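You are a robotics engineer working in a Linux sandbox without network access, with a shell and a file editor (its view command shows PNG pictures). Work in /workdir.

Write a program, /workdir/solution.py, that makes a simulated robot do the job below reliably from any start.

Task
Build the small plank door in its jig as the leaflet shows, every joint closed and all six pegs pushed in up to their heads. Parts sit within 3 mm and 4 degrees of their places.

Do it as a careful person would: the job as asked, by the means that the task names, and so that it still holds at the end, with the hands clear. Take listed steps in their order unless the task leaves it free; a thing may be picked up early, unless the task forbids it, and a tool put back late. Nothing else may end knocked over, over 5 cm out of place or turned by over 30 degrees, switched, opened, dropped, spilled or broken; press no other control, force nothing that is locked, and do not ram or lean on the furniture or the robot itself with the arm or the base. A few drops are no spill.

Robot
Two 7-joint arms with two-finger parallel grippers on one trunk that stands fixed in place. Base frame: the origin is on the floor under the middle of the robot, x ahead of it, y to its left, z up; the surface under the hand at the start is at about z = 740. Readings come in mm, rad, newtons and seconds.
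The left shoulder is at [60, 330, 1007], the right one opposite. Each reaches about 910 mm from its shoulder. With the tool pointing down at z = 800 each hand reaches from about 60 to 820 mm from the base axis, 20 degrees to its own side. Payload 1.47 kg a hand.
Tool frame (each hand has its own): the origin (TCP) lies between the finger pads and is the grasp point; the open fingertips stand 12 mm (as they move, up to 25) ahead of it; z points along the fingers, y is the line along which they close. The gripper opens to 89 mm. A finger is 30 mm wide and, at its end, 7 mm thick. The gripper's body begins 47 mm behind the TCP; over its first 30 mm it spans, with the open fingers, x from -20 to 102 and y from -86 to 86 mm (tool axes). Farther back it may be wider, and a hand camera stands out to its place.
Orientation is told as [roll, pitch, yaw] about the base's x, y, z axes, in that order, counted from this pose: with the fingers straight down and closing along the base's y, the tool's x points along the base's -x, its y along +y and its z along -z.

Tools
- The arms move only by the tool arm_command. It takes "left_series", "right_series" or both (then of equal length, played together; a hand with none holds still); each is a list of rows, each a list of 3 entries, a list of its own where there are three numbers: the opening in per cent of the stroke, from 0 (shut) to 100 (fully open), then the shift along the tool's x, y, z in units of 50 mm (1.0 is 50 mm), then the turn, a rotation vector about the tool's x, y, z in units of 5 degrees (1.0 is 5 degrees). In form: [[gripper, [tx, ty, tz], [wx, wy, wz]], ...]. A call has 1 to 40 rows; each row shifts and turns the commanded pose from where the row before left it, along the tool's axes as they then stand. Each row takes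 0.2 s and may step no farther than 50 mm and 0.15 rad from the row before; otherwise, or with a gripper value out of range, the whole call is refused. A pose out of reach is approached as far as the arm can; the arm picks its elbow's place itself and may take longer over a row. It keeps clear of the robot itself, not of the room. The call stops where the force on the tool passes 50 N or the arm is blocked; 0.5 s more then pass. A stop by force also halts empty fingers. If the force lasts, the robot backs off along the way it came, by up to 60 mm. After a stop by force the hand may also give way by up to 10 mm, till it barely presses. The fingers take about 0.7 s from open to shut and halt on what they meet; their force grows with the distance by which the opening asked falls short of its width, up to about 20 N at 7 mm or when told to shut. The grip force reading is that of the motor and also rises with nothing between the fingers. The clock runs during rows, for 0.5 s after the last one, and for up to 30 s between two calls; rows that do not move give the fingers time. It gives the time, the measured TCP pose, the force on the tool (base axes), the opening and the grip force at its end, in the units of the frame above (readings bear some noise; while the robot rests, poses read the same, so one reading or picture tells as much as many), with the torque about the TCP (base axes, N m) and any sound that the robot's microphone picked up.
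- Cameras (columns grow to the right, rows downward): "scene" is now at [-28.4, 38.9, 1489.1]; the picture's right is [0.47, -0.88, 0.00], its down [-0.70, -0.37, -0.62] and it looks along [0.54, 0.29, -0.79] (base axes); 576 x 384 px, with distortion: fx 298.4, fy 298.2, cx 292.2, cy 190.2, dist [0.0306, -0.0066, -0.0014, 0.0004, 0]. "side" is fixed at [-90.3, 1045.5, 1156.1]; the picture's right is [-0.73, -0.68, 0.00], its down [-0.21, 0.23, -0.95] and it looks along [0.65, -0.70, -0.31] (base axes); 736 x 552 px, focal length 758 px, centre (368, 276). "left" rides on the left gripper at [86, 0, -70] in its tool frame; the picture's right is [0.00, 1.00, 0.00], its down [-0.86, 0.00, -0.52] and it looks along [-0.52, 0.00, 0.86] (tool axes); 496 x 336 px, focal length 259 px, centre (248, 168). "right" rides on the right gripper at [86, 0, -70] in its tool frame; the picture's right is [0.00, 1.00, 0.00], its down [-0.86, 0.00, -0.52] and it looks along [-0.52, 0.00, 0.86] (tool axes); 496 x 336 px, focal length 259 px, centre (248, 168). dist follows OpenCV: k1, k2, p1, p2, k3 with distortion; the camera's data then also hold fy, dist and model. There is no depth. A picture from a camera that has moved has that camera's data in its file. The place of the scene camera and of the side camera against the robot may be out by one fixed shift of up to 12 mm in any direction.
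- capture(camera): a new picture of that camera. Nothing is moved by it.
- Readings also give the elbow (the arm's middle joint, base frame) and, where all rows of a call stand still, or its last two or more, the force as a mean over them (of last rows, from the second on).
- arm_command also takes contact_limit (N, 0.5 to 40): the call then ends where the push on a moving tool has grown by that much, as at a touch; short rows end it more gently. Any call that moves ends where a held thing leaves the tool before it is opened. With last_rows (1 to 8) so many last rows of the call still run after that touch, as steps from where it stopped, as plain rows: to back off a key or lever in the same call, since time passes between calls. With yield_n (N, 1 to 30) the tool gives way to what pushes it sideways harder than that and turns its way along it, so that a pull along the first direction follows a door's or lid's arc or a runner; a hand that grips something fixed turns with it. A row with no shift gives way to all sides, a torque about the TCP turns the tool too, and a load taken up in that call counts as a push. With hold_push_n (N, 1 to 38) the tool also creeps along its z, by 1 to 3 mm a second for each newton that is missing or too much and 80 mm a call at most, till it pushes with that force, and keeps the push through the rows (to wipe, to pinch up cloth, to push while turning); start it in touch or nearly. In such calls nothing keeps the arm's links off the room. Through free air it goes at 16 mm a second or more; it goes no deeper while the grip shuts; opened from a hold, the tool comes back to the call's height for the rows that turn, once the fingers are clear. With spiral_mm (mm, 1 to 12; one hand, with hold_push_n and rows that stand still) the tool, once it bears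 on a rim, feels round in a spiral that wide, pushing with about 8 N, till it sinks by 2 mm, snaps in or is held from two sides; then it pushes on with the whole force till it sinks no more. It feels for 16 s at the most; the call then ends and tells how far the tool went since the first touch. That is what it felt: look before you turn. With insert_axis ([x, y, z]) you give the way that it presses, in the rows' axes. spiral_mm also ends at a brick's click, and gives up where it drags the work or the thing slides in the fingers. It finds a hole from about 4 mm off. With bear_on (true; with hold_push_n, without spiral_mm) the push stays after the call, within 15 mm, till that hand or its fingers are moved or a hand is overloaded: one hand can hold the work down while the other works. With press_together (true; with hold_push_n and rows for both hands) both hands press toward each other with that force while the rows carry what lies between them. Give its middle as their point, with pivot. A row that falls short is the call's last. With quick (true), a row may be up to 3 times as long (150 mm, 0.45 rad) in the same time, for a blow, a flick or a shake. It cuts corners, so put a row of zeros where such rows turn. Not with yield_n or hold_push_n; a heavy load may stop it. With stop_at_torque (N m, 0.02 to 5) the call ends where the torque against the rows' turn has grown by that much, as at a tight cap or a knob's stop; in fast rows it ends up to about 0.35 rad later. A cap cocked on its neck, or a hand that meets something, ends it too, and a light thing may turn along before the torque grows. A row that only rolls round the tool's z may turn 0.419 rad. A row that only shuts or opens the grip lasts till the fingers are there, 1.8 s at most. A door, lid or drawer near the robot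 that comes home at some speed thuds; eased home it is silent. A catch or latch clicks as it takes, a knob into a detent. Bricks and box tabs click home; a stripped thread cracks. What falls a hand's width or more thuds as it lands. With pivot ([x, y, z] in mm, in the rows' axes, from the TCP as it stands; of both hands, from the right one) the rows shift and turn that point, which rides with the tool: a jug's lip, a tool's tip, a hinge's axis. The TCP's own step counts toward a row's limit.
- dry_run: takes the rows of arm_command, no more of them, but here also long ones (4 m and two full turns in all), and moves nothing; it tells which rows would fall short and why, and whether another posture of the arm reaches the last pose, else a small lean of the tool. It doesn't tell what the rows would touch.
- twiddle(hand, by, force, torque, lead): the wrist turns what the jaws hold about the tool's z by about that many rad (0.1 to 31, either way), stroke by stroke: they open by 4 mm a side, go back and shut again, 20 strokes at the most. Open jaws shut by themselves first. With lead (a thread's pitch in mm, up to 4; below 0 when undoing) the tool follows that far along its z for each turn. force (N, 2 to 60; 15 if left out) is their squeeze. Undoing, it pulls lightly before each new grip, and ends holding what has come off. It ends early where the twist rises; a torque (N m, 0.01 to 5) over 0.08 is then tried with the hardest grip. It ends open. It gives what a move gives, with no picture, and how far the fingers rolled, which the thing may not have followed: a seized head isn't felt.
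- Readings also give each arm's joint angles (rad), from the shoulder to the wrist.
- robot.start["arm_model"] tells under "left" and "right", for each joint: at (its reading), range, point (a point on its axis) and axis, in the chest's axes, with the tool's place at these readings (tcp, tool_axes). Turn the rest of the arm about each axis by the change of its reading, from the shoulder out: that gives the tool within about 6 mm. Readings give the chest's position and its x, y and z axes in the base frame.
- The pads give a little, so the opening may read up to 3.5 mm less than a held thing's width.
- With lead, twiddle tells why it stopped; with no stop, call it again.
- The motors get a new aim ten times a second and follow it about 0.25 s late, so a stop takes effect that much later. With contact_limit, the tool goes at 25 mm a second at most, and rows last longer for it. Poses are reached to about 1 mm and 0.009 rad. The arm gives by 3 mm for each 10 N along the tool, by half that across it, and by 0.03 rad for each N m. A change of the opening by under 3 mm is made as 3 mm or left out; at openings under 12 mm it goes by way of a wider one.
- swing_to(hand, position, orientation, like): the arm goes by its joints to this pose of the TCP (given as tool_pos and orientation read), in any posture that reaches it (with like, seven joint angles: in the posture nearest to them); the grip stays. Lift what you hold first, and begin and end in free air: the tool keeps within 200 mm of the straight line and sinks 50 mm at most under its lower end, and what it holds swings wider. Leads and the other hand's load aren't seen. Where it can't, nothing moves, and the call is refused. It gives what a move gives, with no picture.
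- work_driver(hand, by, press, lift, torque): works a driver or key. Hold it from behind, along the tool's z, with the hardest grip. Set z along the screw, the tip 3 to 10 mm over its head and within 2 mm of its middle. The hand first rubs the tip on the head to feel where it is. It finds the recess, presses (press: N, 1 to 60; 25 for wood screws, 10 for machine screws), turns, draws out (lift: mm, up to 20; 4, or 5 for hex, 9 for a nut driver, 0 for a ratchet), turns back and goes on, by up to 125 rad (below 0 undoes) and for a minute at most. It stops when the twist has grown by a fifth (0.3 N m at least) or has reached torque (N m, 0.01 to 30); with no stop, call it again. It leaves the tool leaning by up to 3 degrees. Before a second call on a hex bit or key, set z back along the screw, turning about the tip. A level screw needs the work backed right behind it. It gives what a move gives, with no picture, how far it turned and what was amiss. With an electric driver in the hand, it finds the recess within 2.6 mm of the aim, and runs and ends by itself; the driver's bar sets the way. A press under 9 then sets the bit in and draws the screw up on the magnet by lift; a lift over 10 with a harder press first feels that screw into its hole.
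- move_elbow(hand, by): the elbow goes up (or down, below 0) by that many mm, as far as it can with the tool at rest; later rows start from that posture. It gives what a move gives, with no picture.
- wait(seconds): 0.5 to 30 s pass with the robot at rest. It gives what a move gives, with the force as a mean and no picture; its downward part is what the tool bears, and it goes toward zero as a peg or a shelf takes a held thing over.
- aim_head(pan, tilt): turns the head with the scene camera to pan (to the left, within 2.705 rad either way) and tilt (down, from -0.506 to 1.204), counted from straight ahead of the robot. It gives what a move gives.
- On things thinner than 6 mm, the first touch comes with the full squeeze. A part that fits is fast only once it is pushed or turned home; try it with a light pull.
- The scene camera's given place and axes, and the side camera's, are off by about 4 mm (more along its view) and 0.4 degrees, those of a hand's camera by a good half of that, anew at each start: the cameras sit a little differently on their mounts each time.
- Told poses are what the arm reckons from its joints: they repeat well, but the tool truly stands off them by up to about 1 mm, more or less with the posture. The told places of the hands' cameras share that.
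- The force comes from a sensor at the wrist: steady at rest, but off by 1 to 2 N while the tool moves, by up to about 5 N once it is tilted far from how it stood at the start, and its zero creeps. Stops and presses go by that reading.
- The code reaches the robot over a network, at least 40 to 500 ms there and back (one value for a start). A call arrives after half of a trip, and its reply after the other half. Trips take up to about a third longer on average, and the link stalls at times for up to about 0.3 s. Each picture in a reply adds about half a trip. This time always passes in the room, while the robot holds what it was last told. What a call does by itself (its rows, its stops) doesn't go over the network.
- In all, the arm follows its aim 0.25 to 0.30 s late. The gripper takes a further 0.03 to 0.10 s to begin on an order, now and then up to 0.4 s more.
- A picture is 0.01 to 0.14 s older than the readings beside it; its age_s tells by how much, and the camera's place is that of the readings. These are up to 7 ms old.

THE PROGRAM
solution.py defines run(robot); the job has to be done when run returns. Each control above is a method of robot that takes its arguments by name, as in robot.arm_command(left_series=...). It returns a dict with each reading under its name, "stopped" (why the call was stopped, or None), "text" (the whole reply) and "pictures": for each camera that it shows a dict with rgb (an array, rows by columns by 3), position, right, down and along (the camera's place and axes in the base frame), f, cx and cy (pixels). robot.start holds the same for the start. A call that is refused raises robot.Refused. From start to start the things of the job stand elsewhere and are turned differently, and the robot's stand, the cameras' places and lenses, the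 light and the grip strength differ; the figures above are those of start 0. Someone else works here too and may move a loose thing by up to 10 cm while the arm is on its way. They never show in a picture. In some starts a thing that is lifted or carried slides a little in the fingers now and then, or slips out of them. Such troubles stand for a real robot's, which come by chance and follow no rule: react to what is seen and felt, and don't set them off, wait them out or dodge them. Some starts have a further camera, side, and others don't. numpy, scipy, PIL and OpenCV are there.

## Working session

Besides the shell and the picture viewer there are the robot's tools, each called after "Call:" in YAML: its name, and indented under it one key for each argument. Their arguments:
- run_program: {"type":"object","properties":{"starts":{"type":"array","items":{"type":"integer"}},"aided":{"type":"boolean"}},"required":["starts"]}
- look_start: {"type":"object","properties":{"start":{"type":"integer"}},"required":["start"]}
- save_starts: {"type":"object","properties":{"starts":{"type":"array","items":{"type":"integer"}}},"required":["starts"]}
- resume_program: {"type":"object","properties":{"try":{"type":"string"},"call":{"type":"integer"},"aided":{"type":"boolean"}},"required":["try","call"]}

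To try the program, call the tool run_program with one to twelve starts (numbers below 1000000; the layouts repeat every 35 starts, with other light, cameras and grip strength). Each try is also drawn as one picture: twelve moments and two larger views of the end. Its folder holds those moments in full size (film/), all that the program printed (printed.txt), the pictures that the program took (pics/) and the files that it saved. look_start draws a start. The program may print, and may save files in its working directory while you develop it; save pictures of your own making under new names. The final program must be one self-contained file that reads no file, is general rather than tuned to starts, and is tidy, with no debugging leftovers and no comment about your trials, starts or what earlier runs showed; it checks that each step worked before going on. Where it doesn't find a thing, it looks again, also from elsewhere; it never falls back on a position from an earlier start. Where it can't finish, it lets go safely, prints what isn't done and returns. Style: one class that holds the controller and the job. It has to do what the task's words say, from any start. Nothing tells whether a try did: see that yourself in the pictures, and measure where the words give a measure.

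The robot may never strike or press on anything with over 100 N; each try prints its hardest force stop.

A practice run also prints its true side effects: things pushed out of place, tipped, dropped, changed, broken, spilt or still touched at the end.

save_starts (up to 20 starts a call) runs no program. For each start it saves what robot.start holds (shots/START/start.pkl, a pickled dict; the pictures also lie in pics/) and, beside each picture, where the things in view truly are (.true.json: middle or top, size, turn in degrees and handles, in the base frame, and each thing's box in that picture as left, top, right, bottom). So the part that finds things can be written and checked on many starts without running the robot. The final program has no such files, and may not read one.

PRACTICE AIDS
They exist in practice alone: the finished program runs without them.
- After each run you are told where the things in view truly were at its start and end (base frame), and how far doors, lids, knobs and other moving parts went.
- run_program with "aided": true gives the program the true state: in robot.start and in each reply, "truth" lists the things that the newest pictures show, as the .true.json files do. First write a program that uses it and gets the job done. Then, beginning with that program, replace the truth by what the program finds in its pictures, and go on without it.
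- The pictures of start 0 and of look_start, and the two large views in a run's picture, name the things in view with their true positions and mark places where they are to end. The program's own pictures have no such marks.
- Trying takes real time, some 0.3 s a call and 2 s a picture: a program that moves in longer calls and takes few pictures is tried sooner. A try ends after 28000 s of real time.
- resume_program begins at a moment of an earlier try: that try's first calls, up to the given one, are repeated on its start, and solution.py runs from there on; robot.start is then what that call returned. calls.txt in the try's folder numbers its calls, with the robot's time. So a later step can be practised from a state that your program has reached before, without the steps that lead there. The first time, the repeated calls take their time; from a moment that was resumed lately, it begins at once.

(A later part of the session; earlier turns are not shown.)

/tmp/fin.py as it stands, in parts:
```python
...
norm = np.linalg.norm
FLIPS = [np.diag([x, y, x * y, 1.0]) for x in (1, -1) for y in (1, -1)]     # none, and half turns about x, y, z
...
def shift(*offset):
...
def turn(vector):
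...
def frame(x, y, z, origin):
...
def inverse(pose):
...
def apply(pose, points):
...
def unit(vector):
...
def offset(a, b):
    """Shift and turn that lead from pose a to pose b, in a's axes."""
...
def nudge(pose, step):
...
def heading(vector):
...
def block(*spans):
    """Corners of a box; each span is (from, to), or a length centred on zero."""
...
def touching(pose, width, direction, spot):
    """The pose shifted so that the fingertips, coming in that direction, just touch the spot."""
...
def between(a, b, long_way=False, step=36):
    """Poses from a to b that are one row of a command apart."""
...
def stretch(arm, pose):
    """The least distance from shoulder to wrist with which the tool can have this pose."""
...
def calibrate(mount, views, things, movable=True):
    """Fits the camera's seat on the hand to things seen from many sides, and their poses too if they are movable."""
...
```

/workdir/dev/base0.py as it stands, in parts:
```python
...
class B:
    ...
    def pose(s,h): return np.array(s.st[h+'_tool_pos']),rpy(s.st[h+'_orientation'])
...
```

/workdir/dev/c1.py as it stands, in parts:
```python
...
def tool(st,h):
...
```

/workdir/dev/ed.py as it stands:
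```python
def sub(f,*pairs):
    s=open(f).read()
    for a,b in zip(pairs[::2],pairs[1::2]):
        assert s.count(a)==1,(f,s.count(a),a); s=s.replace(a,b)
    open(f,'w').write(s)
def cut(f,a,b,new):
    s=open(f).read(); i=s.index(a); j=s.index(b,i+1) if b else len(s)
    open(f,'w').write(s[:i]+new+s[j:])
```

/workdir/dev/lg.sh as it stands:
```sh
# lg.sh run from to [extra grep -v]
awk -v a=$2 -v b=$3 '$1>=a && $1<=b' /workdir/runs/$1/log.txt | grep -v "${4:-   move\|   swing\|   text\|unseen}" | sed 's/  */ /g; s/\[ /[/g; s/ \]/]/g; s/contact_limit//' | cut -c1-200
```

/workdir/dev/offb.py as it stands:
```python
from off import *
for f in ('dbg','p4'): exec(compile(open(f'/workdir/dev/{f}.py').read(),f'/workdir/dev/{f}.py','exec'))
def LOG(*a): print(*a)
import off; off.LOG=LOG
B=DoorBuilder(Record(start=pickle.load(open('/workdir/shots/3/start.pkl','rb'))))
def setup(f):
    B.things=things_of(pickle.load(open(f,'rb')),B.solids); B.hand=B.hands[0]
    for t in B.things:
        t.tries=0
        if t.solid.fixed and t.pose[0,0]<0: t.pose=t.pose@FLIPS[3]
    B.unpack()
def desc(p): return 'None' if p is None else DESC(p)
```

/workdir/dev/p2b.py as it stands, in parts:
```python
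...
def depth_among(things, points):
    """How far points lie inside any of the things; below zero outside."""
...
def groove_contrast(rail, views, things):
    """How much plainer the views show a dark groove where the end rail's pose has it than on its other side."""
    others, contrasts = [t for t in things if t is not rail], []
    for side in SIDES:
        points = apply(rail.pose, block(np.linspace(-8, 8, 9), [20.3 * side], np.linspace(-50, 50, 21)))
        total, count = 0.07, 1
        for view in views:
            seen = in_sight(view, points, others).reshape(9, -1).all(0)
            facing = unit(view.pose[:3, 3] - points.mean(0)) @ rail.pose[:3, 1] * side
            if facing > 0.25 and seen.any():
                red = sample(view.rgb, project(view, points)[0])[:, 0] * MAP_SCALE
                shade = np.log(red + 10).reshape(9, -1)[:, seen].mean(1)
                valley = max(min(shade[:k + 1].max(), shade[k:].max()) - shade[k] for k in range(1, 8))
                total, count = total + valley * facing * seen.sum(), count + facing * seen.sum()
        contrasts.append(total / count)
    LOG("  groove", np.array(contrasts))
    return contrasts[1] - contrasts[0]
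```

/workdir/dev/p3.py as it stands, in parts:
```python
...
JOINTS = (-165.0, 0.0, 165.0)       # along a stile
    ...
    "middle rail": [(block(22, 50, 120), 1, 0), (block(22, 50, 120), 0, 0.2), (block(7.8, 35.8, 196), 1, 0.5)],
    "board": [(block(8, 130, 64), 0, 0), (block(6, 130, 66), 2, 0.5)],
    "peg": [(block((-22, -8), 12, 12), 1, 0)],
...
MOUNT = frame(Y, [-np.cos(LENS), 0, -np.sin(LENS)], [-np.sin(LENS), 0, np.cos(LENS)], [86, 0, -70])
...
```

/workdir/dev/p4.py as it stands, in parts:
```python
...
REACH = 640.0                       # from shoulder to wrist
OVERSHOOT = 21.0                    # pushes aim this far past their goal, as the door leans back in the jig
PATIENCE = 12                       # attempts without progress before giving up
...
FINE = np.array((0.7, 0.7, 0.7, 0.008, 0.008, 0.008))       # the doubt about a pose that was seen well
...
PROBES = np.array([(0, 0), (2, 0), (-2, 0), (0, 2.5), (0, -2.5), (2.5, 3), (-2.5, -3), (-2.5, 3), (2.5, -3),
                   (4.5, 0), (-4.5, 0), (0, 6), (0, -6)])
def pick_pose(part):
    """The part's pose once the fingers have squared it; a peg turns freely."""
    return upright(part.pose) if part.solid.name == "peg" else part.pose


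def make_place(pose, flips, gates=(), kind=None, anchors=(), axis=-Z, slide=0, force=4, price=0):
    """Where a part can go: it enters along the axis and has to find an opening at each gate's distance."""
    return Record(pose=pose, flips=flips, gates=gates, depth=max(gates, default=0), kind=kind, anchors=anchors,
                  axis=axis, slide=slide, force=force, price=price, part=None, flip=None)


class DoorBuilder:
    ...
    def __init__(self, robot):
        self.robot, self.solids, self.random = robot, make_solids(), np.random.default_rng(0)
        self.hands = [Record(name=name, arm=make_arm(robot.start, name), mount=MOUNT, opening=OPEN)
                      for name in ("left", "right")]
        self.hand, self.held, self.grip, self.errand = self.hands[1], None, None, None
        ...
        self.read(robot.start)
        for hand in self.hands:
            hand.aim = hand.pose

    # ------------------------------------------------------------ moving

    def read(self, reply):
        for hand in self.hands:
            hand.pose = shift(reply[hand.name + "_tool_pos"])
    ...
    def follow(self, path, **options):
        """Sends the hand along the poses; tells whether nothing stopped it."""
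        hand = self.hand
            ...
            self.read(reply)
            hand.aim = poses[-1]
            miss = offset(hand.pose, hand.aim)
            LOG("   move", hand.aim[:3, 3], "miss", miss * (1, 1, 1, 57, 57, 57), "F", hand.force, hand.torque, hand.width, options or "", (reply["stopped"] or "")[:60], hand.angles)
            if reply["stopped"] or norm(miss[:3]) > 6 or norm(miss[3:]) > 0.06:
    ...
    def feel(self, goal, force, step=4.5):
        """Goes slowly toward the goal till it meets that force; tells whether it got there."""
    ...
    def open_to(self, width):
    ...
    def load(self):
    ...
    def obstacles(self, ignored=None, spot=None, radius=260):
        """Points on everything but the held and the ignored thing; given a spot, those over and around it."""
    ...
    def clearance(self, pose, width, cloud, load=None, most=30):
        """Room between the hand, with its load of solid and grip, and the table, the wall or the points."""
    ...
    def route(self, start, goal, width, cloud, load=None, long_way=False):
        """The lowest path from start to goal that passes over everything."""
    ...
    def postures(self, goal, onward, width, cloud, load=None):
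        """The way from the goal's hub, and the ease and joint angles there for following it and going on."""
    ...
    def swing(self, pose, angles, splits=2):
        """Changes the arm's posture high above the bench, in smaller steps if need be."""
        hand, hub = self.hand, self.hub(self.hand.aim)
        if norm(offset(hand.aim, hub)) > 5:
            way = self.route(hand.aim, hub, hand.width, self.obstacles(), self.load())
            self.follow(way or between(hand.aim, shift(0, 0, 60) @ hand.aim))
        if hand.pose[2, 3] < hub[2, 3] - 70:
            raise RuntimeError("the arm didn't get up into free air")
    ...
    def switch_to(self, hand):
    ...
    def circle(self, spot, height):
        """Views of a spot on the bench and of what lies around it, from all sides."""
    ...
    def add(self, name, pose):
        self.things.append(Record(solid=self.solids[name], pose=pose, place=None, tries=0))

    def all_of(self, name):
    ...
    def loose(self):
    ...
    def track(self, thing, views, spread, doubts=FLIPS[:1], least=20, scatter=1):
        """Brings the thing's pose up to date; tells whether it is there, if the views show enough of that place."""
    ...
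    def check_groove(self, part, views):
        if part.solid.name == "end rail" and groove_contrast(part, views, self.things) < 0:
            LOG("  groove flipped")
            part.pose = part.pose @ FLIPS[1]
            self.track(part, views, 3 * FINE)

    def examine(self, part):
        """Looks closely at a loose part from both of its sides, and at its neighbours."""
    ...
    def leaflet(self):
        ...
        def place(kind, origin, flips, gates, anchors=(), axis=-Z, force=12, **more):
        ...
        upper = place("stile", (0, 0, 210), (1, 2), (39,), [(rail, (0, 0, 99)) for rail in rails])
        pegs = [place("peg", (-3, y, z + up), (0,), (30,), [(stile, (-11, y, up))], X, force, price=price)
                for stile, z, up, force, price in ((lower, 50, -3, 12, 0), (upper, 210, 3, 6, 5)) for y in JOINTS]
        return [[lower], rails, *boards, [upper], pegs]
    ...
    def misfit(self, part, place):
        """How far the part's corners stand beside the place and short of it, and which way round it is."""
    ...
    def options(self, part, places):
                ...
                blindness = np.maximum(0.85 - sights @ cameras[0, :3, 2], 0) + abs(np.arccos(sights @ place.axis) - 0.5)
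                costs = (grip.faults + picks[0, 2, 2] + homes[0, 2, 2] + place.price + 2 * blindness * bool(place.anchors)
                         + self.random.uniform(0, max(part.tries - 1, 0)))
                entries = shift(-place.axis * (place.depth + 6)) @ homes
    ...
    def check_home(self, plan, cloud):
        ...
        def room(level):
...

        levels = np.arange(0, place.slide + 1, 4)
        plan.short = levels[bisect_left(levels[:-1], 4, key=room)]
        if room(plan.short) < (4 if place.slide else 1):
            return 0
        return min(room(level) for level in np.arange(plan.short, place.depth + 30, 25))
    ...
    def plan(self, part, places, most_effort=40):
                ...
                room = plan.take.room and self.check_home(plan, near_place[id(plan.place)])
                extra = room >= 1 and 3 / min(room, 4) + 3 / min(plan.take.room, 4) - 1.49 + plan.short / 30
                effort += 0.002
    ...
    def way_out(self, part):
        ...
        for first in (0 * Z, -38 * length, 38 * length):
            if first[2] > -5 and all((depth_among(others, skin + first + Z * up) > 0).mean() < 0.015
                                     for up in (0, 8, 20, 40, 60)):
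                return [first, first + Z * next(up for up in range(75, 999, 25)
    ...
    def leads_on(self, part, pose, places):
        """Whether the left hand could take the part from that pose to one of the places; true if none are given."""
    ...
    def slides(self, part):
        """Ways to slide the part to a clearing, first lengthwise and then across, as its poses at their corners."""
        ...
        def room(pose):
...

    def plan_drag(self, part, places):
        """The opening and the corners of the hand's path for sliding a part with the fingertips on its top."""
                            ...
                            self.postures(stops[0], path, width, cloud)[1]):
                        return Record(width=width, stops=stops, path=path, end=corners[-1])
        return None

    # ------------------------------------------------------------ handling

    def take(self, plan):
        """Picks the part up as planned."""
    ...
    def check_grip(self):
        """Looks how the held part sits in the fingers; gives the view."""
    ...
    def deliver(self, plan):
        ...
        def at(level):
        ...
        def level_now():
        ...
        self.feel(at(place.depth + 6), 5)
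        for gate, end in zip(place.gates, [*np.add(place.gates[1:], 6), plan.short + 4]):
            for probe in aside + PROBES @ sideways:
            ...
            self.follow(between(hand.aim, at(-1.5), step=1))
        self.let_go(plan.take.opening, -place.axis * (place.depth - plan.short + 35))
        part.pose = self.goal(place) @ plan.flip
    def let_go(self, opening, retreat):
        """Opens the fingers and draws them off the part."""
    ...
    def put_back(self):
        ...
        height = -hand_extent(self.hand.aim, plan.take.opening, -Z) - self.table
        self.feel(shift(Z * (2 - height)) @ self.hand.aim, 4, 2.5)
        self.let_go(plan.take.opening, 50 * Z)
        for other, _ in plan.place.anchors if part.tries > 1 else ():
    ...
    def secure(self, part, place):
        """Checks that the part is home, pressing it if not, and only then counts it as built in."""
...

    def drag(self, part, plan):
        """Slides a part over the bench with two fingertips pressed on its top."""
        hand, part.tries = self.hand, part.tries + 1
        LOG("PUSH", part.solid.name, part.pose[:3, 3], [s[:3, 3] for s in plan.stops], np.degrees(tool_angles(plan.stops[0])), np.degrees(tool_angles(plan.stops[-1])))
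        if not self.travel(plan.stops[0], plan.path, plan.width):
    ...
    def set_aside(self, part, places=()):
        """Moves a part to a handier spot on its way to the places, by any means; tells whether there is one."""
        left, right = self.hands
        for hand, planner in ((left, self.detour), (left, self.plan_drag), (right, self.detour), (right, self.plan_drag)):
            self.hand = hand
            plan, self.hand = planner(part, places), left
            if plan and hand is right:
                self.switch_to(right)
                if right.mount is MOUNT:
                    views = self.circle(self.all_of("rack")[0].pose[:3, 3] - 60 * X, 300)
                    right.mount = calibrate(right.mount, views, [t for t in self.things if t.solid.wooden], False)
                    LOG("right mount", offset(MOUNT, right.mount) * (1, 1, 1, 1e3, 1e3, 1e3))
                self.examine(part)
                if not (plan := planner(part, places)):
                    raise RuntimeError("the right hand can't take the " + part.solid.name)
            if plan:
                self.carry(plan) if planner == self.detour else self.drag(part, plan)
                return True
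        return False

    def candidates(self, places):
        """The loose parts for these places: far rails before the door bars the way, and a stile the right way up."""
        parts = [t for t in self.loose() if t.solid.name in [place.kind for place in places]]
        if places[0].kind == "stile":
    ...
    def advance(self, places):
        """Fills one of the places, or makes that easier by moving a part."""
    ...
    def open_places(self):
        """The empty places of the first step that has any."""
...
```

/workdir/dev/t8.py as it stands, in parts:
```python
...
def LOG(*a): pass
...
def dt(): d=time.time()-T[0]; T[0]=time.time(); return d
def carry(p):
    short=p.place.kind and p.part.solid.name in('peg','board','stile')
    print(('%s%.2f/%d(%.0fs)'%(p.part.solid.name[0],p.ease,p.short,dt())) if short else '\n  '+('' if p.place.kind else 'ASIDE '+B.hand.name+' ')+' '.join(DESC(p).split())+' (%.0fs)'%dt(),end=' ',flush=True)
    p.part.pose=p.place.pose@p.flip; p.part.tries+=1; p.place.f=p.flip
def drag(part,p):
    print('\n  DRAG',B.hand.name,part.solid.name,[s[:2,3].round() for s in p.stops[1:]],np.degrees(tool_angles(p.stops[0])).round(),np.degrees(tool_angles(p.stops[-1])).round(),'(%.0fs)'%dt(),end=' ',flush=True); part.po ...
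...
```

```bash
cd /workdir; F='s/stopped in row/S/; s/(.* hand).*changed/ /'; sh dev/lg.sh 017_start21 1810 1837 "text" | sed "$F" | cut -c1-150;  sh dev/lg.sh 017_start21 1400 1500 "text\|view" | sed "$F" | cut -c1-150 | tail -22; cd dev; python3 sh2.py 3 0.9 017_start21:{145,146,147,182,183,184}
```

```text
 1810 view 181
 1812 move [721.7 -148.26 830.99] miss [1.45 -0.59 -4.08 0.03 0.12 0.42] F [-0.2 -0.4 0.6] [0.06 0. 0.] 88.8 [2.82 -1.09 -2.26 1.14 -0.45 1.12 -0.39]
 1813 view 182
 1813 track board 124 [0.76] [733.69 -98.24 742.53] [0.23 0.82 -0.58 -0.17 2.44 0.39]
 1819 PLAN board at [734. -98. 743.] -> [561. -81. 813.] cost -7.4 ease 0.75 w 66/80 pick [0. 0. 90.] home [-0. -90. 180.] short 0 grip [-19. -0. 54.]
 1824 move [440.77 -163.07 1129.63] miss [2.1 -1.92 -4.75 0.05 -0.03 0.34] F [0. -0.3 0.4] [0.06 0.02 0.] 88.8 [1.35 -0.49 -0.87 1.93 -0.04 1.39 -0.25
 1826 swing [-1.4 0.69 2.16 1.79 -0.57 1.75 2.35] [-1.42 0.67 2.16 1.79 -0.55 1.74 2.33]
 1830 move [733.56 -152.44 821.87] miss [-0.36 -0.15 -0.77 -0.07 -0.09 0.11] F [-0.1 -1. 0.7] [0.17 0. 0.02] 79.5 [-0.16 1.22 1.02 0.9 -0.94 1.4 2.15]
 1830 view 183
 1830 track board 69 [0.67] [734.59 -97.84 742.93] [-0.4 0.41 0.89 -0.12 -0.07 0.1]
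 1831 move [733.56 -152.44 821.87] miss [0.04 -0.16 -0.27 -0.13 -0.09 0.11] F [0. -0.8 0.5] [0.15 0.03 0.01] 79.5 [-0.16 1.22 1.02 0.9 -0.94 1.4 2.15]
 1833 move [734.54 -152.07 762.17] miss [-0.83 -0.34 -0.58 -0. -0.19 -0.01] F [0. -0.8 0.5] [0.15 0.03 0.02] 79.5 {'': 8} [-0.15 1.29 0.96 0.92 -0.96 
 1834 view 184
 1834 track board 48 [0.74] [734.79 -97.65 742.85] [0.08 0.19 0.21 0.01 -0.05 -0.06]
 1835 move [734.54 -152.07 762.17] miss [-0.63 -0.34 -0.27 -0.06 -0.07 -0.01] F [-0.1 -0.9 0.4] [0.16 0.02 0.01] 66.2 [-0.15 1.29 0.96 0.92 -0.96 1.3 
 1836 SETBACK the board slipped out
 1837 move [734.7 -152.3 807.3] miss [0. -0.1 0.4 0.11 -0. -0.] F [0.1 -0.5 0.4] [0.1 0.04 0.01] 0.0 {'': 15} [-0.15 1.22 0.97 0.91 -0.91 1.36 2.15]
 1837 CHECKPOINT 729 view 185
 1454 move [446.36 -134.56 943.7] miss [0.05 1.08 0.72 0.07 -0.05 0.33] F [0.4 -0.4 0.4] [0.03 0.11 0.05] 88.8 [0.34 -0.36 0.11 2.65 0.53 0.4 -1.38]
 1456 move [490.35 -213.87 933.65] miss [-0.69 1.51 0.08 -0.1 -0.2 0.43] F [0.4 -0.3 0.4] [0. 0.08 0.04] 88.8 [0.37 -0.19 -0.3 2.46 0.82 0.74 -1.97]
 1459 move [575.94 -232.61 932.85] miss [-1.08 1.14 -0.02 -0.19 -0.1 0.38] F [0.6 -0.2 0.4] [0.01 0.1 0.05] 88.8 [0.28 0.26 -0.37 1.92 0.81 1.2 -1.88]
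 1461 move [641.07 -177.52 944.26] miss [-1.28 1.36 -0.52 0.08 0.1 0.4] F [0.7 -0.3 0.4] [0.03 0.11 0.04] 88.8 [0.31 0.58 -0.33 1.38 0.67 1.43 -1.45]
 1466 right mount [-0.44 -0.64 -4.6 -1.22 0.37 1.53]
 1469 move [705.7 -122.2 859.14] miss [0.8 2.46 0.42 0.28 0.05 0.44] F [0.7 -0.7 0.4] [0.1 0.11 0.02] 88.8 [0.55 0.88 -0.5 1.15 0.61 1.22 -0.23]
 1472 move [666.93 -145.06 840.86] miss [-2.13 1.46 0.26 -0.02 -0.24 0.18] F [0.6 -0.4 0.3] [0.02 0.12 0.06] 88.8 [0.38 0.48 -0.01 2. 0.99 0.11 -1.98]
 1472 track board 117 [0.81] [723.6 -97.92 756.5] [0.63 0.58 -0.33 0.01 -0.29 0.21]
 1474 PUSH board [723.6 -97.92 756.5] [array([694.55, -94.43, 852.67]), array([694.55, -94.43, 802.67]), array([694.55, -94.43, 802.67]), array([764.0
 1478 move [546.23 -167.31 1129.63] miss [-0.91 2.17 -0.12 -0.02 -0.34 0.13] F [0.6 -0.5 0.5] [0.04 0.12 0.06] 88.8 [0.68 -0.34 -0.34 2.15 0. 0.7 -1.0
 1479 swing [-0.32 -0.37 0.54 2.13 -0.02 0.77 0.36] [-0.3 -0.37 0.53 2.13 -0.03 0.78 0.37]
 1482 move [694.55 -94.43 852.67] miss [0.32 -0.16 -0.59 -0.06 0.06 0.16] F [0.7 -0.6 0.3] [0.08 0.12 0.06] 20.7 [-0.01 0.63 0.47 1.74 -1.17 0.55 1.37
 1482 track board 59 [0.69] [723.62 -96.95 756.44] [0.09 -0.96 0.06 -0.11 -0. -0.1]
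 1484 move [694.55 -94.43 808.67] miss [-0.26 -0.44 -0.14 0. 0.06 0.07] F [0.8 -0.7 0.5] [0.11 0.16 0.08] 20.7 {'': 5} [0.02 0.71 0.42 1.72 -1.29 0.51
 1486 move [694.55 -94.43 795.67] miss [-0.33 0.05 0.05 -0.12 0.06 0.16] F [0.6 -0.5 0.4] [0.07 0.12 0.05] 20.7 {'': 4} [0.04 0.74 0.41 1.71 -1.32 0.5
 1486 SETBACK the fingers didn't land on the board
 1487 move [694.55 -94.43 825.67] miss [-0.59 -0.38 -0.73 -0.12 0.06 0.16] F [0.5 -0.5 0.1] [0.06 0.09 0.05] 20.7 {'': 15} [0.01 0.68 0.44 1.72 -1.24 
 1491 move [280. -520. 1109.63] miss [0.87 -0.46 -0.63 -0.11 0.11 -0.] F [0.8 -0.5 0.6] [0.08 0.15 0.01] 20.7 [-0.27 -0.65 -0.29 2.18 -0.18 1.6 -2.74]
 1494 move [680.53 -73.88 839.52] miss [1.37 -0.72 -1.69 0.06 0.21 -0.03] F [0.2 0.9 0.2] [-0.1 0. -0.04] 88.8 [0.44 0.9 0.2 1.17 -0.12 0.8 0.43]
 1498 move [650.74 -91.01 821.54] miss [1.01 -1.46 -0.61 -0.2 0.13 0.08] F [-0.6 0.9 0.2] [-0.07 -0.08 -0.08] 88.8 [0.82 0.8 -0.19 1.49 -0.57 0.47 0.9
 1500 FAILTRACK board 130 [0.14 0.46] [735.24 -99.28 744.66] [5.39 1. -15.79 -5.48 18.15 1.72]
 1500 SETBACK the board isn't where it was
```

View /workdir/view/a.png

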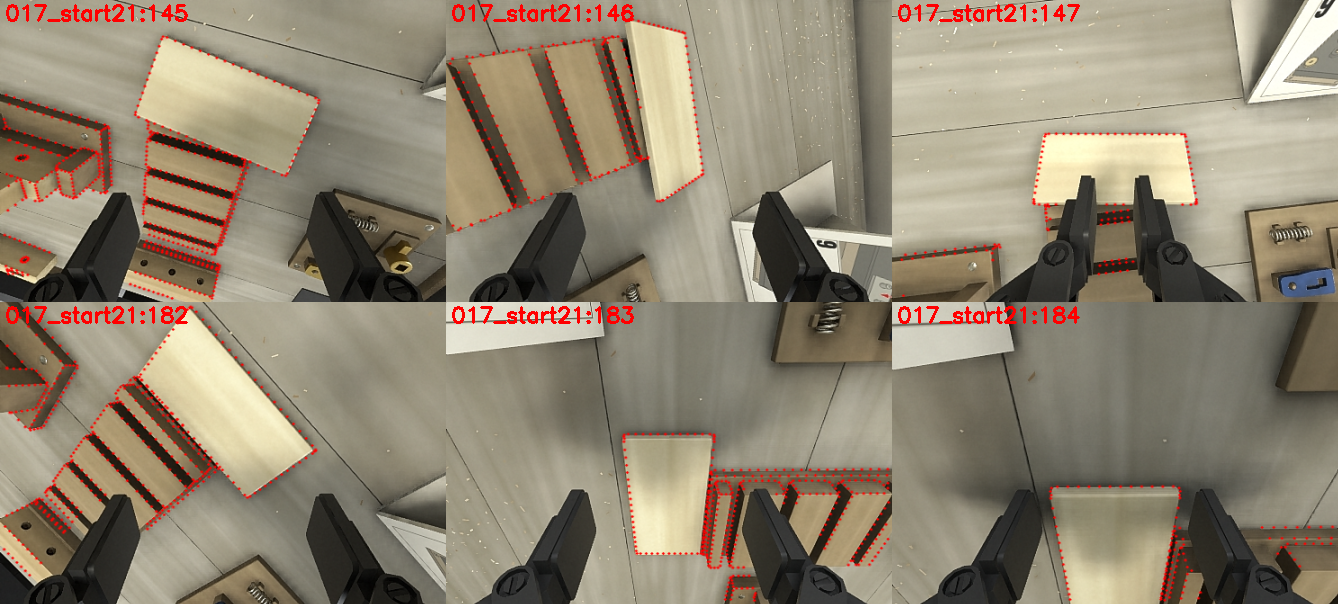

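```bash
cd /workdir/dev; cp p4.py p4_017.py; cp p3.py p3_017.py; cat > /tmp/e.py <<'EOF'
import sys; sys.path.insert(0,'/workdir/dev')
from ed import *
sub('p4.py',
'''            hand.aim = poses[-1]
            miss = offset(hand.pose, hand.aim)
            LOG("   move", hand.aim[:3, 3],''','''            miss = offset(hand.pose, poses[-1])
            LOG("   move", poses[-1][:3, 3],''',
'''                hand.aim = hand.pose
                return False
        return True
''','''                hand.aim = hand.pose
                return False
            lag = FINE * (1 if options or len(path) < 4 else 3)     # a greater miss means that the robot aims elsewhere
            hand.aim = nudge(hand.pose, np.clip(miss, -lag, lag))
        return True
''',
'''        hand, hub = self.hand, self.hub(self.hand.aim)
        if norm(offset(hand.aim, hub)) > 5:
            way = self.route(hand.aim, hub, hand.width, self.obstacles(), self.load())
            self.follow(way or between(hand.aim, shift(0, 0, 60) @ hand.aim))
''','''        hand, hub, cloud = self.hand, self.hub(self.hand.aim), self.obstacles()
        if norm(offset(hand.aim, hub)) > 5:
            hub = hub @ turn(Z * (np.clip(hand.angles[6], -2, 2) - hand.angles[6]))     # unwinds the last joint
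            way = between(hand.aim, hub)
            if any(self.clearance(p, hand.width, cloud, self.load()) < 22 for p in way):
                way = self.route(hand.aim, hub, hand.width, cloud, self.load())
            self.follow(way or between(hand.aim, shift(0, 0, 60) @ hand.aim))
''',
'''slide=0, force=4, price=0):
    """Where a part can go: it enters along the axis and has to find an opening at each gate's distance."""
    return Record(pose=pose, flips=flips, gates=gates, depth=max(gates, default=0), kind=kind, anchors=anchors,
                  axis=axis, slide=slide, force=force, price=price, part=None, flip=None)''',
'''slide=0, give=0, force=4, price=0):
    """Where a part can go: it enters along the axis and has to find an opening at each gate's distance.

    The part may slide the last of its way by itself, and the place may give way under the push.
    """
    return Record(pose=pose, flips=flips, gates=gates, depth=max(gates, default=0), kind=kind, anchors=anchors,
                  axis=axis, slide=slide, give=give, force=force, price=price, part=None, flip=None)''',
'''X, force, price=price)
                for stile, z, up, force, price in ((lower, 50, -3, 12, 0), (upper, 210, 3, 6, 5)) for y in JOINTS]''',
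'''X, force, give=give, price=give / 3)
                for stile, z, up, force, give in ((lower, 50, -3, 12, 0), (upper, 210, 3, 8, 15)) for y in JOINTS]''',
'''if first[2] > -5 and all((depth_among(others, skin + first + Z * up) > 0).mean() < 0.015
                                     for up in (0, 8, 20, 40, 60)):''',
'''if (skin + first)[:, 2].min() > self.table - 5 and all(
                    (depth_among(others, skin + first + Z * up) > 0).mean() < 0.015 for up in (0, 8, 20, 40, 60)):''',
'''        if part.solid.name == "end rail" and groove_contrast(part, views, self.things) < 0:
            LOG("  groove flipped")
            part.pose = part.pose @ FLIPS[1]
''','''        """Turns an end rail's pose round if the evidence so far has its groove on the other side."""
        if part.solid.name == "end rail":
            part.evidence = 0.7 * part.evidence + groove_contrast(part, views, self.things)
        if part.evidence < 0:
            LOG("  groove flipped")
            part.pose, part.evidence = part.pose @ FLIPS[1], -part.evidence
''',
'''place=None, tries=0))''','''place=None, tries=0, evidence=0))''',
'''2 * blindness * bool(place.anchors)
''','''2 * blindness * watched
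''',
'''                costs = (grip.faults''','''                watched = bool(place.anchors) and place.kind != "board"
                costs = (grip.faults''',
'''    """The part's pose once the fingers have squared it; a peg turns freely."""
''','''    """The part's pose once the fingers have squared it: a peg turns freely, a far board tips forward in its slot."""
    if part.solid.name == "board" and part.pose[0, 3] > FAR and abs(part.pose[0, 0]) > 0.99:
        foot = shift(part.pose[:3, 3] - 25 * Z)
        return foot @ turn(-0.07 * Y) @ inverse(foot) @ part.pose
''',
'''OVERSHOOT = 21.0 ''','''FAR = 760.0                         # beyond this no hand can pinch along x without leaning
OVERSHOOT = 22.0 ''',
'''        self.feel(shift(Z * (2 - height)) @ self.hand.aim, 4, 2.5)
''','''        self.feel(shift(Z * (2 - height)) @ self.hand.aim, 10, 2.5)
        self.held = None
        self.open_to(plan.take.width + 5)
''')
cut('p4.py','''        for gate, end in zip(place.gates''','''        self.let_go(plan.take.opening, -place.axis''',
'''        for gate, end in zip(place.gates, [*np.add(place.gates[1:], 6), plan.short + 4 - place.give / 2]):
            for probe in aside + PROBES @ sideways:
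                view, aside = self.check_grip(), probe
                for other, _ in place.anchors:
                    self.track(other.part, [view], FINE, least=60)
                self.feel(at(max(level_now() - 2, gate + 4)), 8)
                entered = self.feel(at(gate - 7), 5, 1) or level_now() < gate - 4
                if entered and part.solid.name == "stile":
                    self.check_grip()
                    entered = self.misfit(part, place)[1] < gate - 3
                LOG("  probe", gate, probe, entered, "level %.1f" % level_now())
                if entered and (self.feel(at(end), place.force, 2.5) or level_now() < max(end + 5, gate - 30)):
                    break
                self.feel(shift(-place.axis * max(gate + 6 - level_now(), 6)) @ hand.aim, 25)
            else:
                raise RuntimeError(f"the {part.solid.name} doesn't enter its place")
        self.feel(at(plan.short or -OVERSHOOT), place.force, 1)
        LOG("  home level %.1f short %d" % (level_now(), plan.short))
        if place.give:
            self.follow(between(hand.aim, at(max(level_now() + place.give, -1.5)), step=1))
''')
cut('p4.py','''        left, right = self.hands
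        for hand, planner''','''    def candidates''','''        left, right = self.hands
        means = [(self.detour, self.carry), (self.plan_drag, self.drag)][::-1 if part.tries % 4 == 3 else 1]
        for hand in (left, right):
            self.hand = hand
            found = next(((act, plan) for planner, act in means if (plan := planner(part, places))), None)
            self.hand = left
            if found and hand is right:
                self.switch_to(right)
                if right.mount is MOUNT:
                    views = self.circle(self.all_of("rack")[0].pose[:3, 3] - 60 * X, 300)
                    right.mount = calibrate(right.mount, views, [t for t in self.things if t.solid.wooden], False)
                    LOG("right mount", offset(MOUNT, right.mount) * (1, 1, 1, 1e3, 1e3, 1e3))
                self.examine(part)
                found = next(((act, plan) for planner, act in means if (plan := planner(part, places))), found)
            if found:
                act, plan = found
                act(plan)
                return True
        return False

''')
sub('p4.py','''return Record(width=width, stops=stops,''','''return Record(part=part, width=width, stops=stops,''',
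'''    def drag(self, part, plan):''','''    def drag(self, plan):''',
'''        hand, part.tries = self.hand, part.tries + 1
''','''        hand, part = self.hand, plan.part
        part.tries += 1
''')
sub('p3.py','''"board": [(block(8, 130, 64), 0, 0), (block(6, 130, 66), 2, 0.5)],''',
'''"board": [(block(8, 30, 64), 0, 0), (block(8, 130, 64), 0, 1), (block(6, 50, 66), 2, 0.5)],''')
sub('p2b.py','total, count = 0.07, 1','total, count = 0.12, 1')
sub('t8.py','def drag(part,p):','def drag(p):\n    part=p.part')
sub('offb.py','t.tries=0','t.tries=t.evidence=0')
EOF
python3 /tmp/e.py; python3 - <<'EOF'
import os; os.chdir('/workdir/dev')
import sys; sys.path.insert(0,'.')
from offb import *
for h in B.hands: print(h.arm.axes[6]@h.arm.tool[:3,2], h.arm.limits)
EOF
sed -i "s/in('peg','board','stile')/in('peg','stile')/" t8.py; time python3 t8.py 3 21
```

```text
-1.000000005 [[-3.05 -2.02 -3.05 -0.05 -3.05 -1.66 -3.05]
 [ 3.05  2.06  3.05  3.16  3.05  3.11  3.05]]
1.0000002649999649 [[-3.05 -2.02 -3.05 -0.05 -3.05 -1.66 -3.05]
 [ 3.05  2.06  3.05  3.16  3.05  3.11  3.05]]

== 3 [722. 240.] s1.00/0(0s) 
  end rail at [826. 413. 754.] -> [722. 405. 870.] cost -0.1 ease 0.68 w 40/54 pick [-10. -13. -39.] home [ 0. -70. -180.] short 0 grip [-17. -0. 18.] n40 (0s) 
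  end rail at [666. 688. 751.] -> [722. 75. 870.] cost 0.2 ease 0.40 w 40/54 pick [ -6. 8. -144.] home [ 0. -80. -180.] short 0 grip [-18. -0. -36.] n34 (2s) 
  middle rail at [473. 628. 751.] -> [722. 240. 870.] cost -0.0 ease 0.47 w 50/64 pick [-10. 0. -92.] home [ 0. -80. -180.] short 0 grip [-16. -0. 4.] n32 (4s) 
  board at [662. -80. 780.] -> [722. 155. 836.] cost 0.9 ease 0.62 w 8/22 pick [-30. -0. 90.] home [-30. -0. 90.] short 56 grip [-0. 5. 39.] n26 (2s) PLAN none board [702.04 -80.02 780.24]

  ASIDE left board at [702. -80. 780.] -> [662. -80. 780.] cost -18.5 ease 0.74 w 8/22 pick [-30. -0. 90.] home [-30. -0. 90.] short 0 grip [-0. -6. 27.] n14 (2s) 
  board at [662. -80. 780.] -> [722. 325. 836.] cost 2.9 ease 0.62 w 8/22 pick [-40. -0. 90.] home [-40. -0. 90.] short 80 grip [ 0. -38. 37.] n29 (1s) PLAN none board [742.04 -79.86 780.28]

  ASIDE right board at [742. -80. 780.] -> [662. -80. 780.] cost -18.8 ease 0.84 w 8/22 pick [20. 0. 90.] home [-20. -0. -90.] short 0 grip [-0. 5. 23.] n41 (13s) 
  board at [662. -80. 780.] -> [722. 155. 902.] cost -1.2 ease 0.79 w 8/22 pick [-30. -0. 90.] home [-30. -0. 90.] short 4 grip [-0. 5. 27.] n25 (0s) PLAN none board [782.04 -79.7  780.31]

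  ASIDE right board at [782. -80. 780.] -> [662. -80. 780.] cost -18.4 ease 0.41 w 8/22 pick [30. -4. 91.] home [-30. -0. -90.] short 0 grip [-0. 5. 27.] n43 (6s) 
  board at [662. -80. 780.] -> [722. 325. 902.] cost 0.5 ease 0.55 w 8/22 pick [-30. -0. 90.] home [-30. -0. 90.] short 20 grip [ 0. -31. 27.] n30 (1s) s0.72/0(0s) p0.68/0(2s) p0.69/0(2s) p0.38/0(2s) p1.00/0(1s) p0.65/0(1s) p0.36/0(1s) 
== 21 [622. 239.] s1.00/0(0s) PLAN none end rail [754.43 581.06 750.6 ]

  DRAG left end rail [array([768., 584.]), array([768., 584.]), array([637., 693.])] [   4.  -17. -167.] [  17.   -5. -107.] (2s) 
  middle rail at [723. 273. 751.] -> [622. 239. 870.] cost 0.4 ease 0.36 w 50/57 pick [ 9. -5. 64.] home [ -0. -80. 180.] short 0 grip [-16. 0. 4.] n37 (3s) 
  end rail at [633. 679. 751.] -> [622. 74. 870.] cost -0.2 ease 0.54 w 40/54 pick [ 2. -1. 163.] home [ -0. -90. 180.] short 0 grip [-18. 0. -10.] n40 (1s) 
  end rail at [533. 344. 751.] -> [622. 404. 870.] cost 0.3 ease 0.52 w 40/47 pick [20. 3. 97.] home [ -0. -70. 180.] short 0 grip [-20. 0. -32.] n37 (2s) 
  board at [561. -81. 780.] -> [622. 154. 836.] cost -0.5 ease 1.00 w 8/22 pick [-10. 0. 90.] home [-10. 0. 90.] short 24 grip [ 0. 4. 42.] n26 (8s) 
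  board at [601. -81. 780.] -> [622. 324. 836.] cost -0.5 ease 1.00 w 8/22 pick [-10. 0. 90.] home [-10. 0. 90.] short 24 grip [ 0. 4. 42.] n31 (4s) 
  board at [641. -81. 780.] -> [622. 154. 902.] cost -1.6 ease 1.00 w 8/22 pick [-10. 0. 90.] home [ 10. -0. -90.] short 0 grip [-0. -1. 24.] n46 (6s) 
  board at [681. -81. 780.] -> [622. 324. 902.] cost -1.3 ease 0.53 w 8/22 pick [-20. 0. 90.] home [-20. 0. 90.] short 0 grip [ 0. 5. 23.] n30 (0s) s1.00/0(0s) p0.81/0(2s) p0.59/0(2s) p1.00/0(1s) p0.48/0(1s) p0.58/0(1s) p0.43/0(1s) 
real	1m20.330s
user	1m19.941s
sys	0m0.368s
```

```bash
cd /workdir/dev; python3 - <<'EOF'
from ed import *
sub('p4.py','''            hub = hub @ turn(Z * (np.clip(hand.angles[6], -2, 2) - hand.angles[6]))     # unwinds the last joint
''','''            unwound = np.clip(hand.angles[6], -2, 2) - hand.angles[6]
            hub = hub @ turn(hand.arm.axes[6] @ hand.arm.tool[:3, :3] * unwound)
''')
EOF
cat > t19.py <<'EOF'
from t8 import *
import offb; offb.LOG=lambda *a:None
kind,seed,n=sys.argv[1],int(sys.argv[2]),int(sys.argv[3]); rng=np.random.default_rng(seed); acts=[]
def carry2(p): acts.append(('IN' if p.place.kind else 'aside'+B.hand.name[0]+'%d'%p.place.pose[2,3])+'/%.1f'%p.ease); p.part.pose=p.place.pose@p.flip; p.part.tries+=1; p.place.f=p.flip
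def drag2(p): acts.append('drag'+B.hand.name[0]); p.part.pose=p.end; p.part.tries+=1
B.carry,B.drag=carry2,drag2
def prepare(s,kind):
    setup(sorted(glob.glob(f'../runs/017_start{s}/things.pkl'))[-1])
    places=[p for st in B.steps for p in st]; last=max(i for i,p in enumerate(places) if p.kind==kind)-rng.integers(2 if kind=='board' else 6)
    for i,p in enumerate(places):
        if i!=last and (i<last or p.kind==kind):
            t=sorted([t for t in B.loose() if t.solid.name==p.kind],key=lambda t:-t.pose[0,3])[0]; p.f=p.flips[0]; t.pose=p.pose@p.f; secure(t,p)
    return [t for t in B.loose() if t.solid.name==kind][0]
for k in range(n):
    s=rng.choice([0,2,9,14,20,21,26,27]); part=prepare(s,kind); acts.clear()
    while 1:
        d=rng.uniform((-190,-400,0),(130,250,6.28)); part.pose=B.jig.pose@shift(*d[:2],4 if kind=='board' else 5.5)@turn(Z*d[2])@turn(Y*np.pi/2*(kind=='board'))
        if depth_among([t for t in B.things if t is not part],apply(part.pose,part.solid.cloud)).max()<-0.5: break
    if len(sys.argv)>4 and str(k) not in sys.argv[4:]: continue
    part.tries=1; dt()
    for i in range(6):
        B.hand=B.hands[0]
        if part.place: break
        try: B.advance(B.open_places())
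        except RuntimeError as e: acts.append('FAIL'); break
    print(k,s,B.jig.pose[:2,3].round(),(d*(1,1,57)).round(),*acts,'%.0fs'%dt(),flush=True)
EOF
(timeout 560 python3 t19.py board 0 25 > /tmp/a.txt 2>&1 &); timeout 560 python3 t19.py peg 0 25; sleep 2; cat /tmp/a.txt
```

```text
0 26 [522. 241.] [ 70. 193. 217.] dragl asidel745/0.2 dragl asidel745/0.7 asidel745/1.0 asidel745/0.7 235s
1 27 [622. 291.] [-189.  157.   12.] asidel745/1.0 asidel745/0.7 dragl asidel745/0.7 asidel745/0.7 asidel745/0.7 236s
0 26 [522. 241.] [-117.    5.   30.] IN/0.6 2s
1 14 [671. 241.] [-116.  121.  331.] IN/0.7 1s
2 27 [622. 291.] [-181.   67.    6.] IN/0.7 3s
3 0 [522. 340.] [-102.   57.  338.] IN/0.1 3s
4 26 [522. 241.] [ 86. 173. 183.] FAIL 98s
5 21 [622. 239.] [ 128. -195.   65.] dragr FAIL 120s
6 9 [622. 290.] [-128.  -58.  187.] IN/0.5 2s
7 9 [622. 290.] [124. -29.   2.] dragl IN/0.4 57s
8 20 [672. 240.] [-130.   37.   70.] IN/1.0 1s
9 21 [622. 239.] [-162. -143.  313.] IN/1.0 1s
10 2 [571. 240.] [ 88.  12. 178.] dragl asidel813/0.7 IN/0.5 153s
11 0 [522. 340.] [128. 108. 174.] IN/0.2 3s
12 0 [522. 340.] [-135. -145.  270.] IN/0.1 5s
```

```bash
cd /workdir/dev; python3 - <<'EOF'
from ed import *
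sub('p4.py','''        levels = np.arange(0, place.slide + 1, 4)
        plan.short = levels[bisect_left(levels[:-1], 4, key=room)]
        if room(plan.short) < (4 if place.slide else 1):
''','''        levels, enough = np.arange(0, place.slide + 1, 4), 4 if place.kind == "board" else 1
        plan.short = levels[bisect_left(levels[:-1], enough, key=room)]
        if room(plan.short) < enough:
''','''X, force, give=give, price=give / 3)
                for stile, z, up, force, give in ((lower, 50, -3, 12, 0), (upper, 210, 3, 8, 15)) for y in JOINTS]''',
'''X, **more)
                for stile, z, up, more in ((lower, 50, -3, dict(slide=12)), (upper, 210, 3, dict(force=8, give=15, price=5)))
                for y in JOINTS]''',
'plan.short / 30','3 * plan.short / (plan.place.slide + 4)')
EOF
(timeout 400 python3 -m cProfile -o /tmp/prof t19.py board 0 25 4 5 > /tmp/a.txt 2>&1 &); timeout 400 python3 t19.py peg 0 25; sleep 2; cat /tmp/a.txt; python3 -c "
import pstats; pstats.Stats('/tmp/prof').sort_stats('cumtime').print_stats(24)" | cut -c1-130 | tail -26
```

```text
0 26 [522. 241.] [ 70. 193. 217.] dragl dragl IN/0.0 140s
1 27 [622. 291.] [-189.  157.   12.] asidel745/1.0 IN/0.4 8s
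2 26 [522. 241.] [-134.  161.  194.] asidel745/0.7 dragl IN/0.0 84s
3 0 [522. 340.] [-67. 248. 351.] dragl IN/0.7 3s
4 14 [671. 241.] [-147.   69.  188.] asidel745/1.0 IN/1.0 6s
5 14 [671. 241.] [-76. -29. 115.] dragl IN/1.0 13s
6 21 [622. 239.] [ -82. -145.  319.] IN/0.5 1s
7 9 [622. 290.] [  62. -244.  314.] FAIL 44s
8 0 [522. 340.] [  65. -250.   19.] dragl IN/0.3 22s
9 20 [672. 240.] [-94.  37.  71.] IN/1.0 1s
10 26 [522. 241.] [ 107. -114.  342.] dragl asidel745/0.6 IN/0.4 64s
4 26 [522. 241.] [ 86. 173. 183.] FAIL 110s
5 21 [622. 239.] [ 128. -195.   65.] dragr FAIL 134s
    389/1    0.007    0.000  249.531  249.531 {built-in method builtins.exec}
        1    0.017    0.017  249.531  249.531 t19.py:1(<module>)
        3    0.001    0.000  244.844   81.615 /workdir/dev/p4.py:897(advance)
  451/101    0.002    0.000  244.497    2.421 {built-in method builtins.next}
        6    0.000    0.000  244.485   40.748 /workdir/dev/p4.py:868(set_aside)
       13    0.002    0.000  242.730   18.672 /workdir/dev/p4.py:874(<genexpr>)
       13    0.051    0.004  234.133   18.010 /workdir/dev/p4.py:672(plan_drag)
       64    0.135    0.002  207.779    3.247 /workdir/dev/p4.py:547(plan)
       86    0.004    0.000  202.228    2.351 /workdir/dev/p4.py:634(leads_on)
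      288    0.067    0.000  191.077    0.663 /workdir/dev/p4.py:532(check_path)
   149292    0.231    0.000  137.015    0.001 {built-in method builtins.all}
      905    0.215    0.000  123.126    0.136 /workdir/dev/p4.py:127(route)
    98711    2.226    0.000  116.080    0.001 /workdir/dev/p4.py:108(clearance)
    64946    0.233    0.000   94.621    0.001 /workdir/dev/p4.py:132(<genexpr>)
      329    0.047    0.000   75.104    0.228 /workdir/dev/p4.py:167(postures)
      249    3.970    0.016   59.051    0.237 /workdir/dev/p4.py:138(rehearse)
    14266   10.360    0.001   56.555    0.004 /workdir/dev/p3b.py:17(arm_follow)
   137395   43.741    0.000   45.452    0.000 /workdir/dev/p1.py:86(depth_in)
   107583   33.391    0.000   39.451    0.000 /workdir/dev/p3.py:135(hand_room)
   311086   31.906    0.000   32.019    0.000 /workdir/dev/p1.py:47(apply)
       99    0.314    0.003   27.993    0.283 /workdir/dev/p4.py:651(slides)
    37500    0.317    0.000   22.571    0.001 /workdir/dev/p4.py:667(<genexpr>)
    61297   14.432    0.000   21.406    0.000 /workdir/dev/p3b.py:3(arm_frames)
    14702    0.049    0.000   14.817    0.001 /workdir/dev/p4.py:134(<genexpr>)
```

```bash
cd /workdir/dev; python3 - <<'EOF'
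from ed import *
cut('p4.py','''    def plan_drag(self''','''    # ------------------------------------------------------------ handling''','''    def drags(self, part):
        """Plans for sliding a part with the fingertips on its top: their opening, and the corners of their path."""
        length, cloud = part.pose[:3, np.argmax(part.solid.high)], self.obstacles(part)
        down, skin = unit(length * length[2] - Z), apply(part.pose, part.solid.skin[:, :3])
        top, width = skin[skin @ down < (skin @ down).min() + 1].mean(0), np.clip(part.solid.high.max() - 45, 0, 50)

        def free(pose):
            return stretch(self.hand.arm, pose) < REACH - 10 and self.clearance(pose, width, cloud) > 4

        tools = [touching(frame(np.cross(length, down), length, down, top) @ turn(Z * spin) @ turn(Y * tilt), width, down, top)
                 for spin in np.radians((0, 180, 90, -90, 45, -45, 135, -135))[:2 if width > 25 else 8]
                 for tilt in (0, 0.3, -0.3, 0.6, -0.6, 0.85, -0.85)]
        tools = [tool for tool in tools if free(tool) and free(shift(0, 0, 50) @ tool)][:10]
        for corners in islice(self.slides(part), 16 * bool(tools)):
            for tool in tools:
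                stops = [shift(0, 0, 50) @ tool] + [pose @ inverse(part.pose) @ tool for pose in corners]
                path = [pose for a, b in zip(stops, [*stops[1:], shift(0, 0, 50) @ stops[-1]]) for pose in between(a, b)]
                if all(map(free, path)) and self.postures(stops[0], path, width, cloud)[1]:
                    yield Record(part=part, width=width, stops=stops, path=path, end=corners[-1])
                    break

    def plan_drag(self, part, places):
        return next((plan for plan in islice(self.drags(part), 8) if self.leads_on(part, plan.end, places)), None)

''')
sub('t19.py',"acts.append('drag'+B.hand.name[0])","acts.append('drag'+B.hand.name[0]+str(np.r_[(p.end-B.jig.pose)[:2,3],57*heading(p.end[:,1])].round()))")
EOF
(timeout 550 python3 t19.py board 0 25 4 5 $(seq 13 24) > /tmp/a.txt 2>&1 &); timeout 550 python3 t19.py peg 0 25 0 2 7 $(seq 11 24); sleep 2; cat /tmp/a.txt
```

```text
0 26 [522. 241.] [ 70. 193. 217.] dragl[110. 190. -51.] asidel745/0.2 IN/0.1 44s
2 26 [522. 241.] [-134.  161.  194.] asidel745/0.7 dragl[-141.  490. -149.] IN/0.0 77s
7 9 [622. 290.] [  62. -244.  314.] FAIL 21s
11 2 [571. 240.] [ 114. -101.  271.] asider746/0.6 IN/1.0 42s
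12 14 [671. 241.] [-153.   74.  332.] IN/0.6 1s
13 21 [622. 239.] [-185.  161.  351.] asidel745/1.0 IN/0.6 6s
14 26 [522. 241.] [ 73. -88.  83.] dragl[110. -60. 173.] dragl[110. -10. 173.] dragl[110.  40. 173.] dragl[110.  90. 173.] dragl[110. 140. 173.] dragl[110.  90. 173.] 280s
15 27 [622. 291.] [ 106. -227.  193.] dragr[ 110. -160.  -76.] FAIL 69s
4 26 [522. 241.] [ 86. 173. 183.] dragl[110. 140. -86.] asidel813/0.2 IN/0.5 181s
5 21 [622. 239.] [ 128. -195.   65.] dragr[ 160. -160.  155.] FAIL 35s
13 26 [522. 241.] [-119.  -37.    4.] asidel813/0.6 IN/0.4 191s
14 2 [571. 240.] [-146. -197.  256.] IN/0.7 1s
15 14 [671. 241.] [-164. -171.  186.] dragl[-140. -160.  -82.] IN/1.0 3s
16 26 [522. 241.] [117.  66. 351.] asidel813/0.5 IN/0.1 121s
17 20 [672. 240.] [-136.  -25.  192.] IN/0.7 1s
18 0 [522. 340.] [121.  36. 190.] IN/0.1 4s
19 0 [522. 340.] [-140.   63.  302.] IN/0.1 4s
20 2 [571. 240.] [ 91. 182.  17.] FAIL 5s
```

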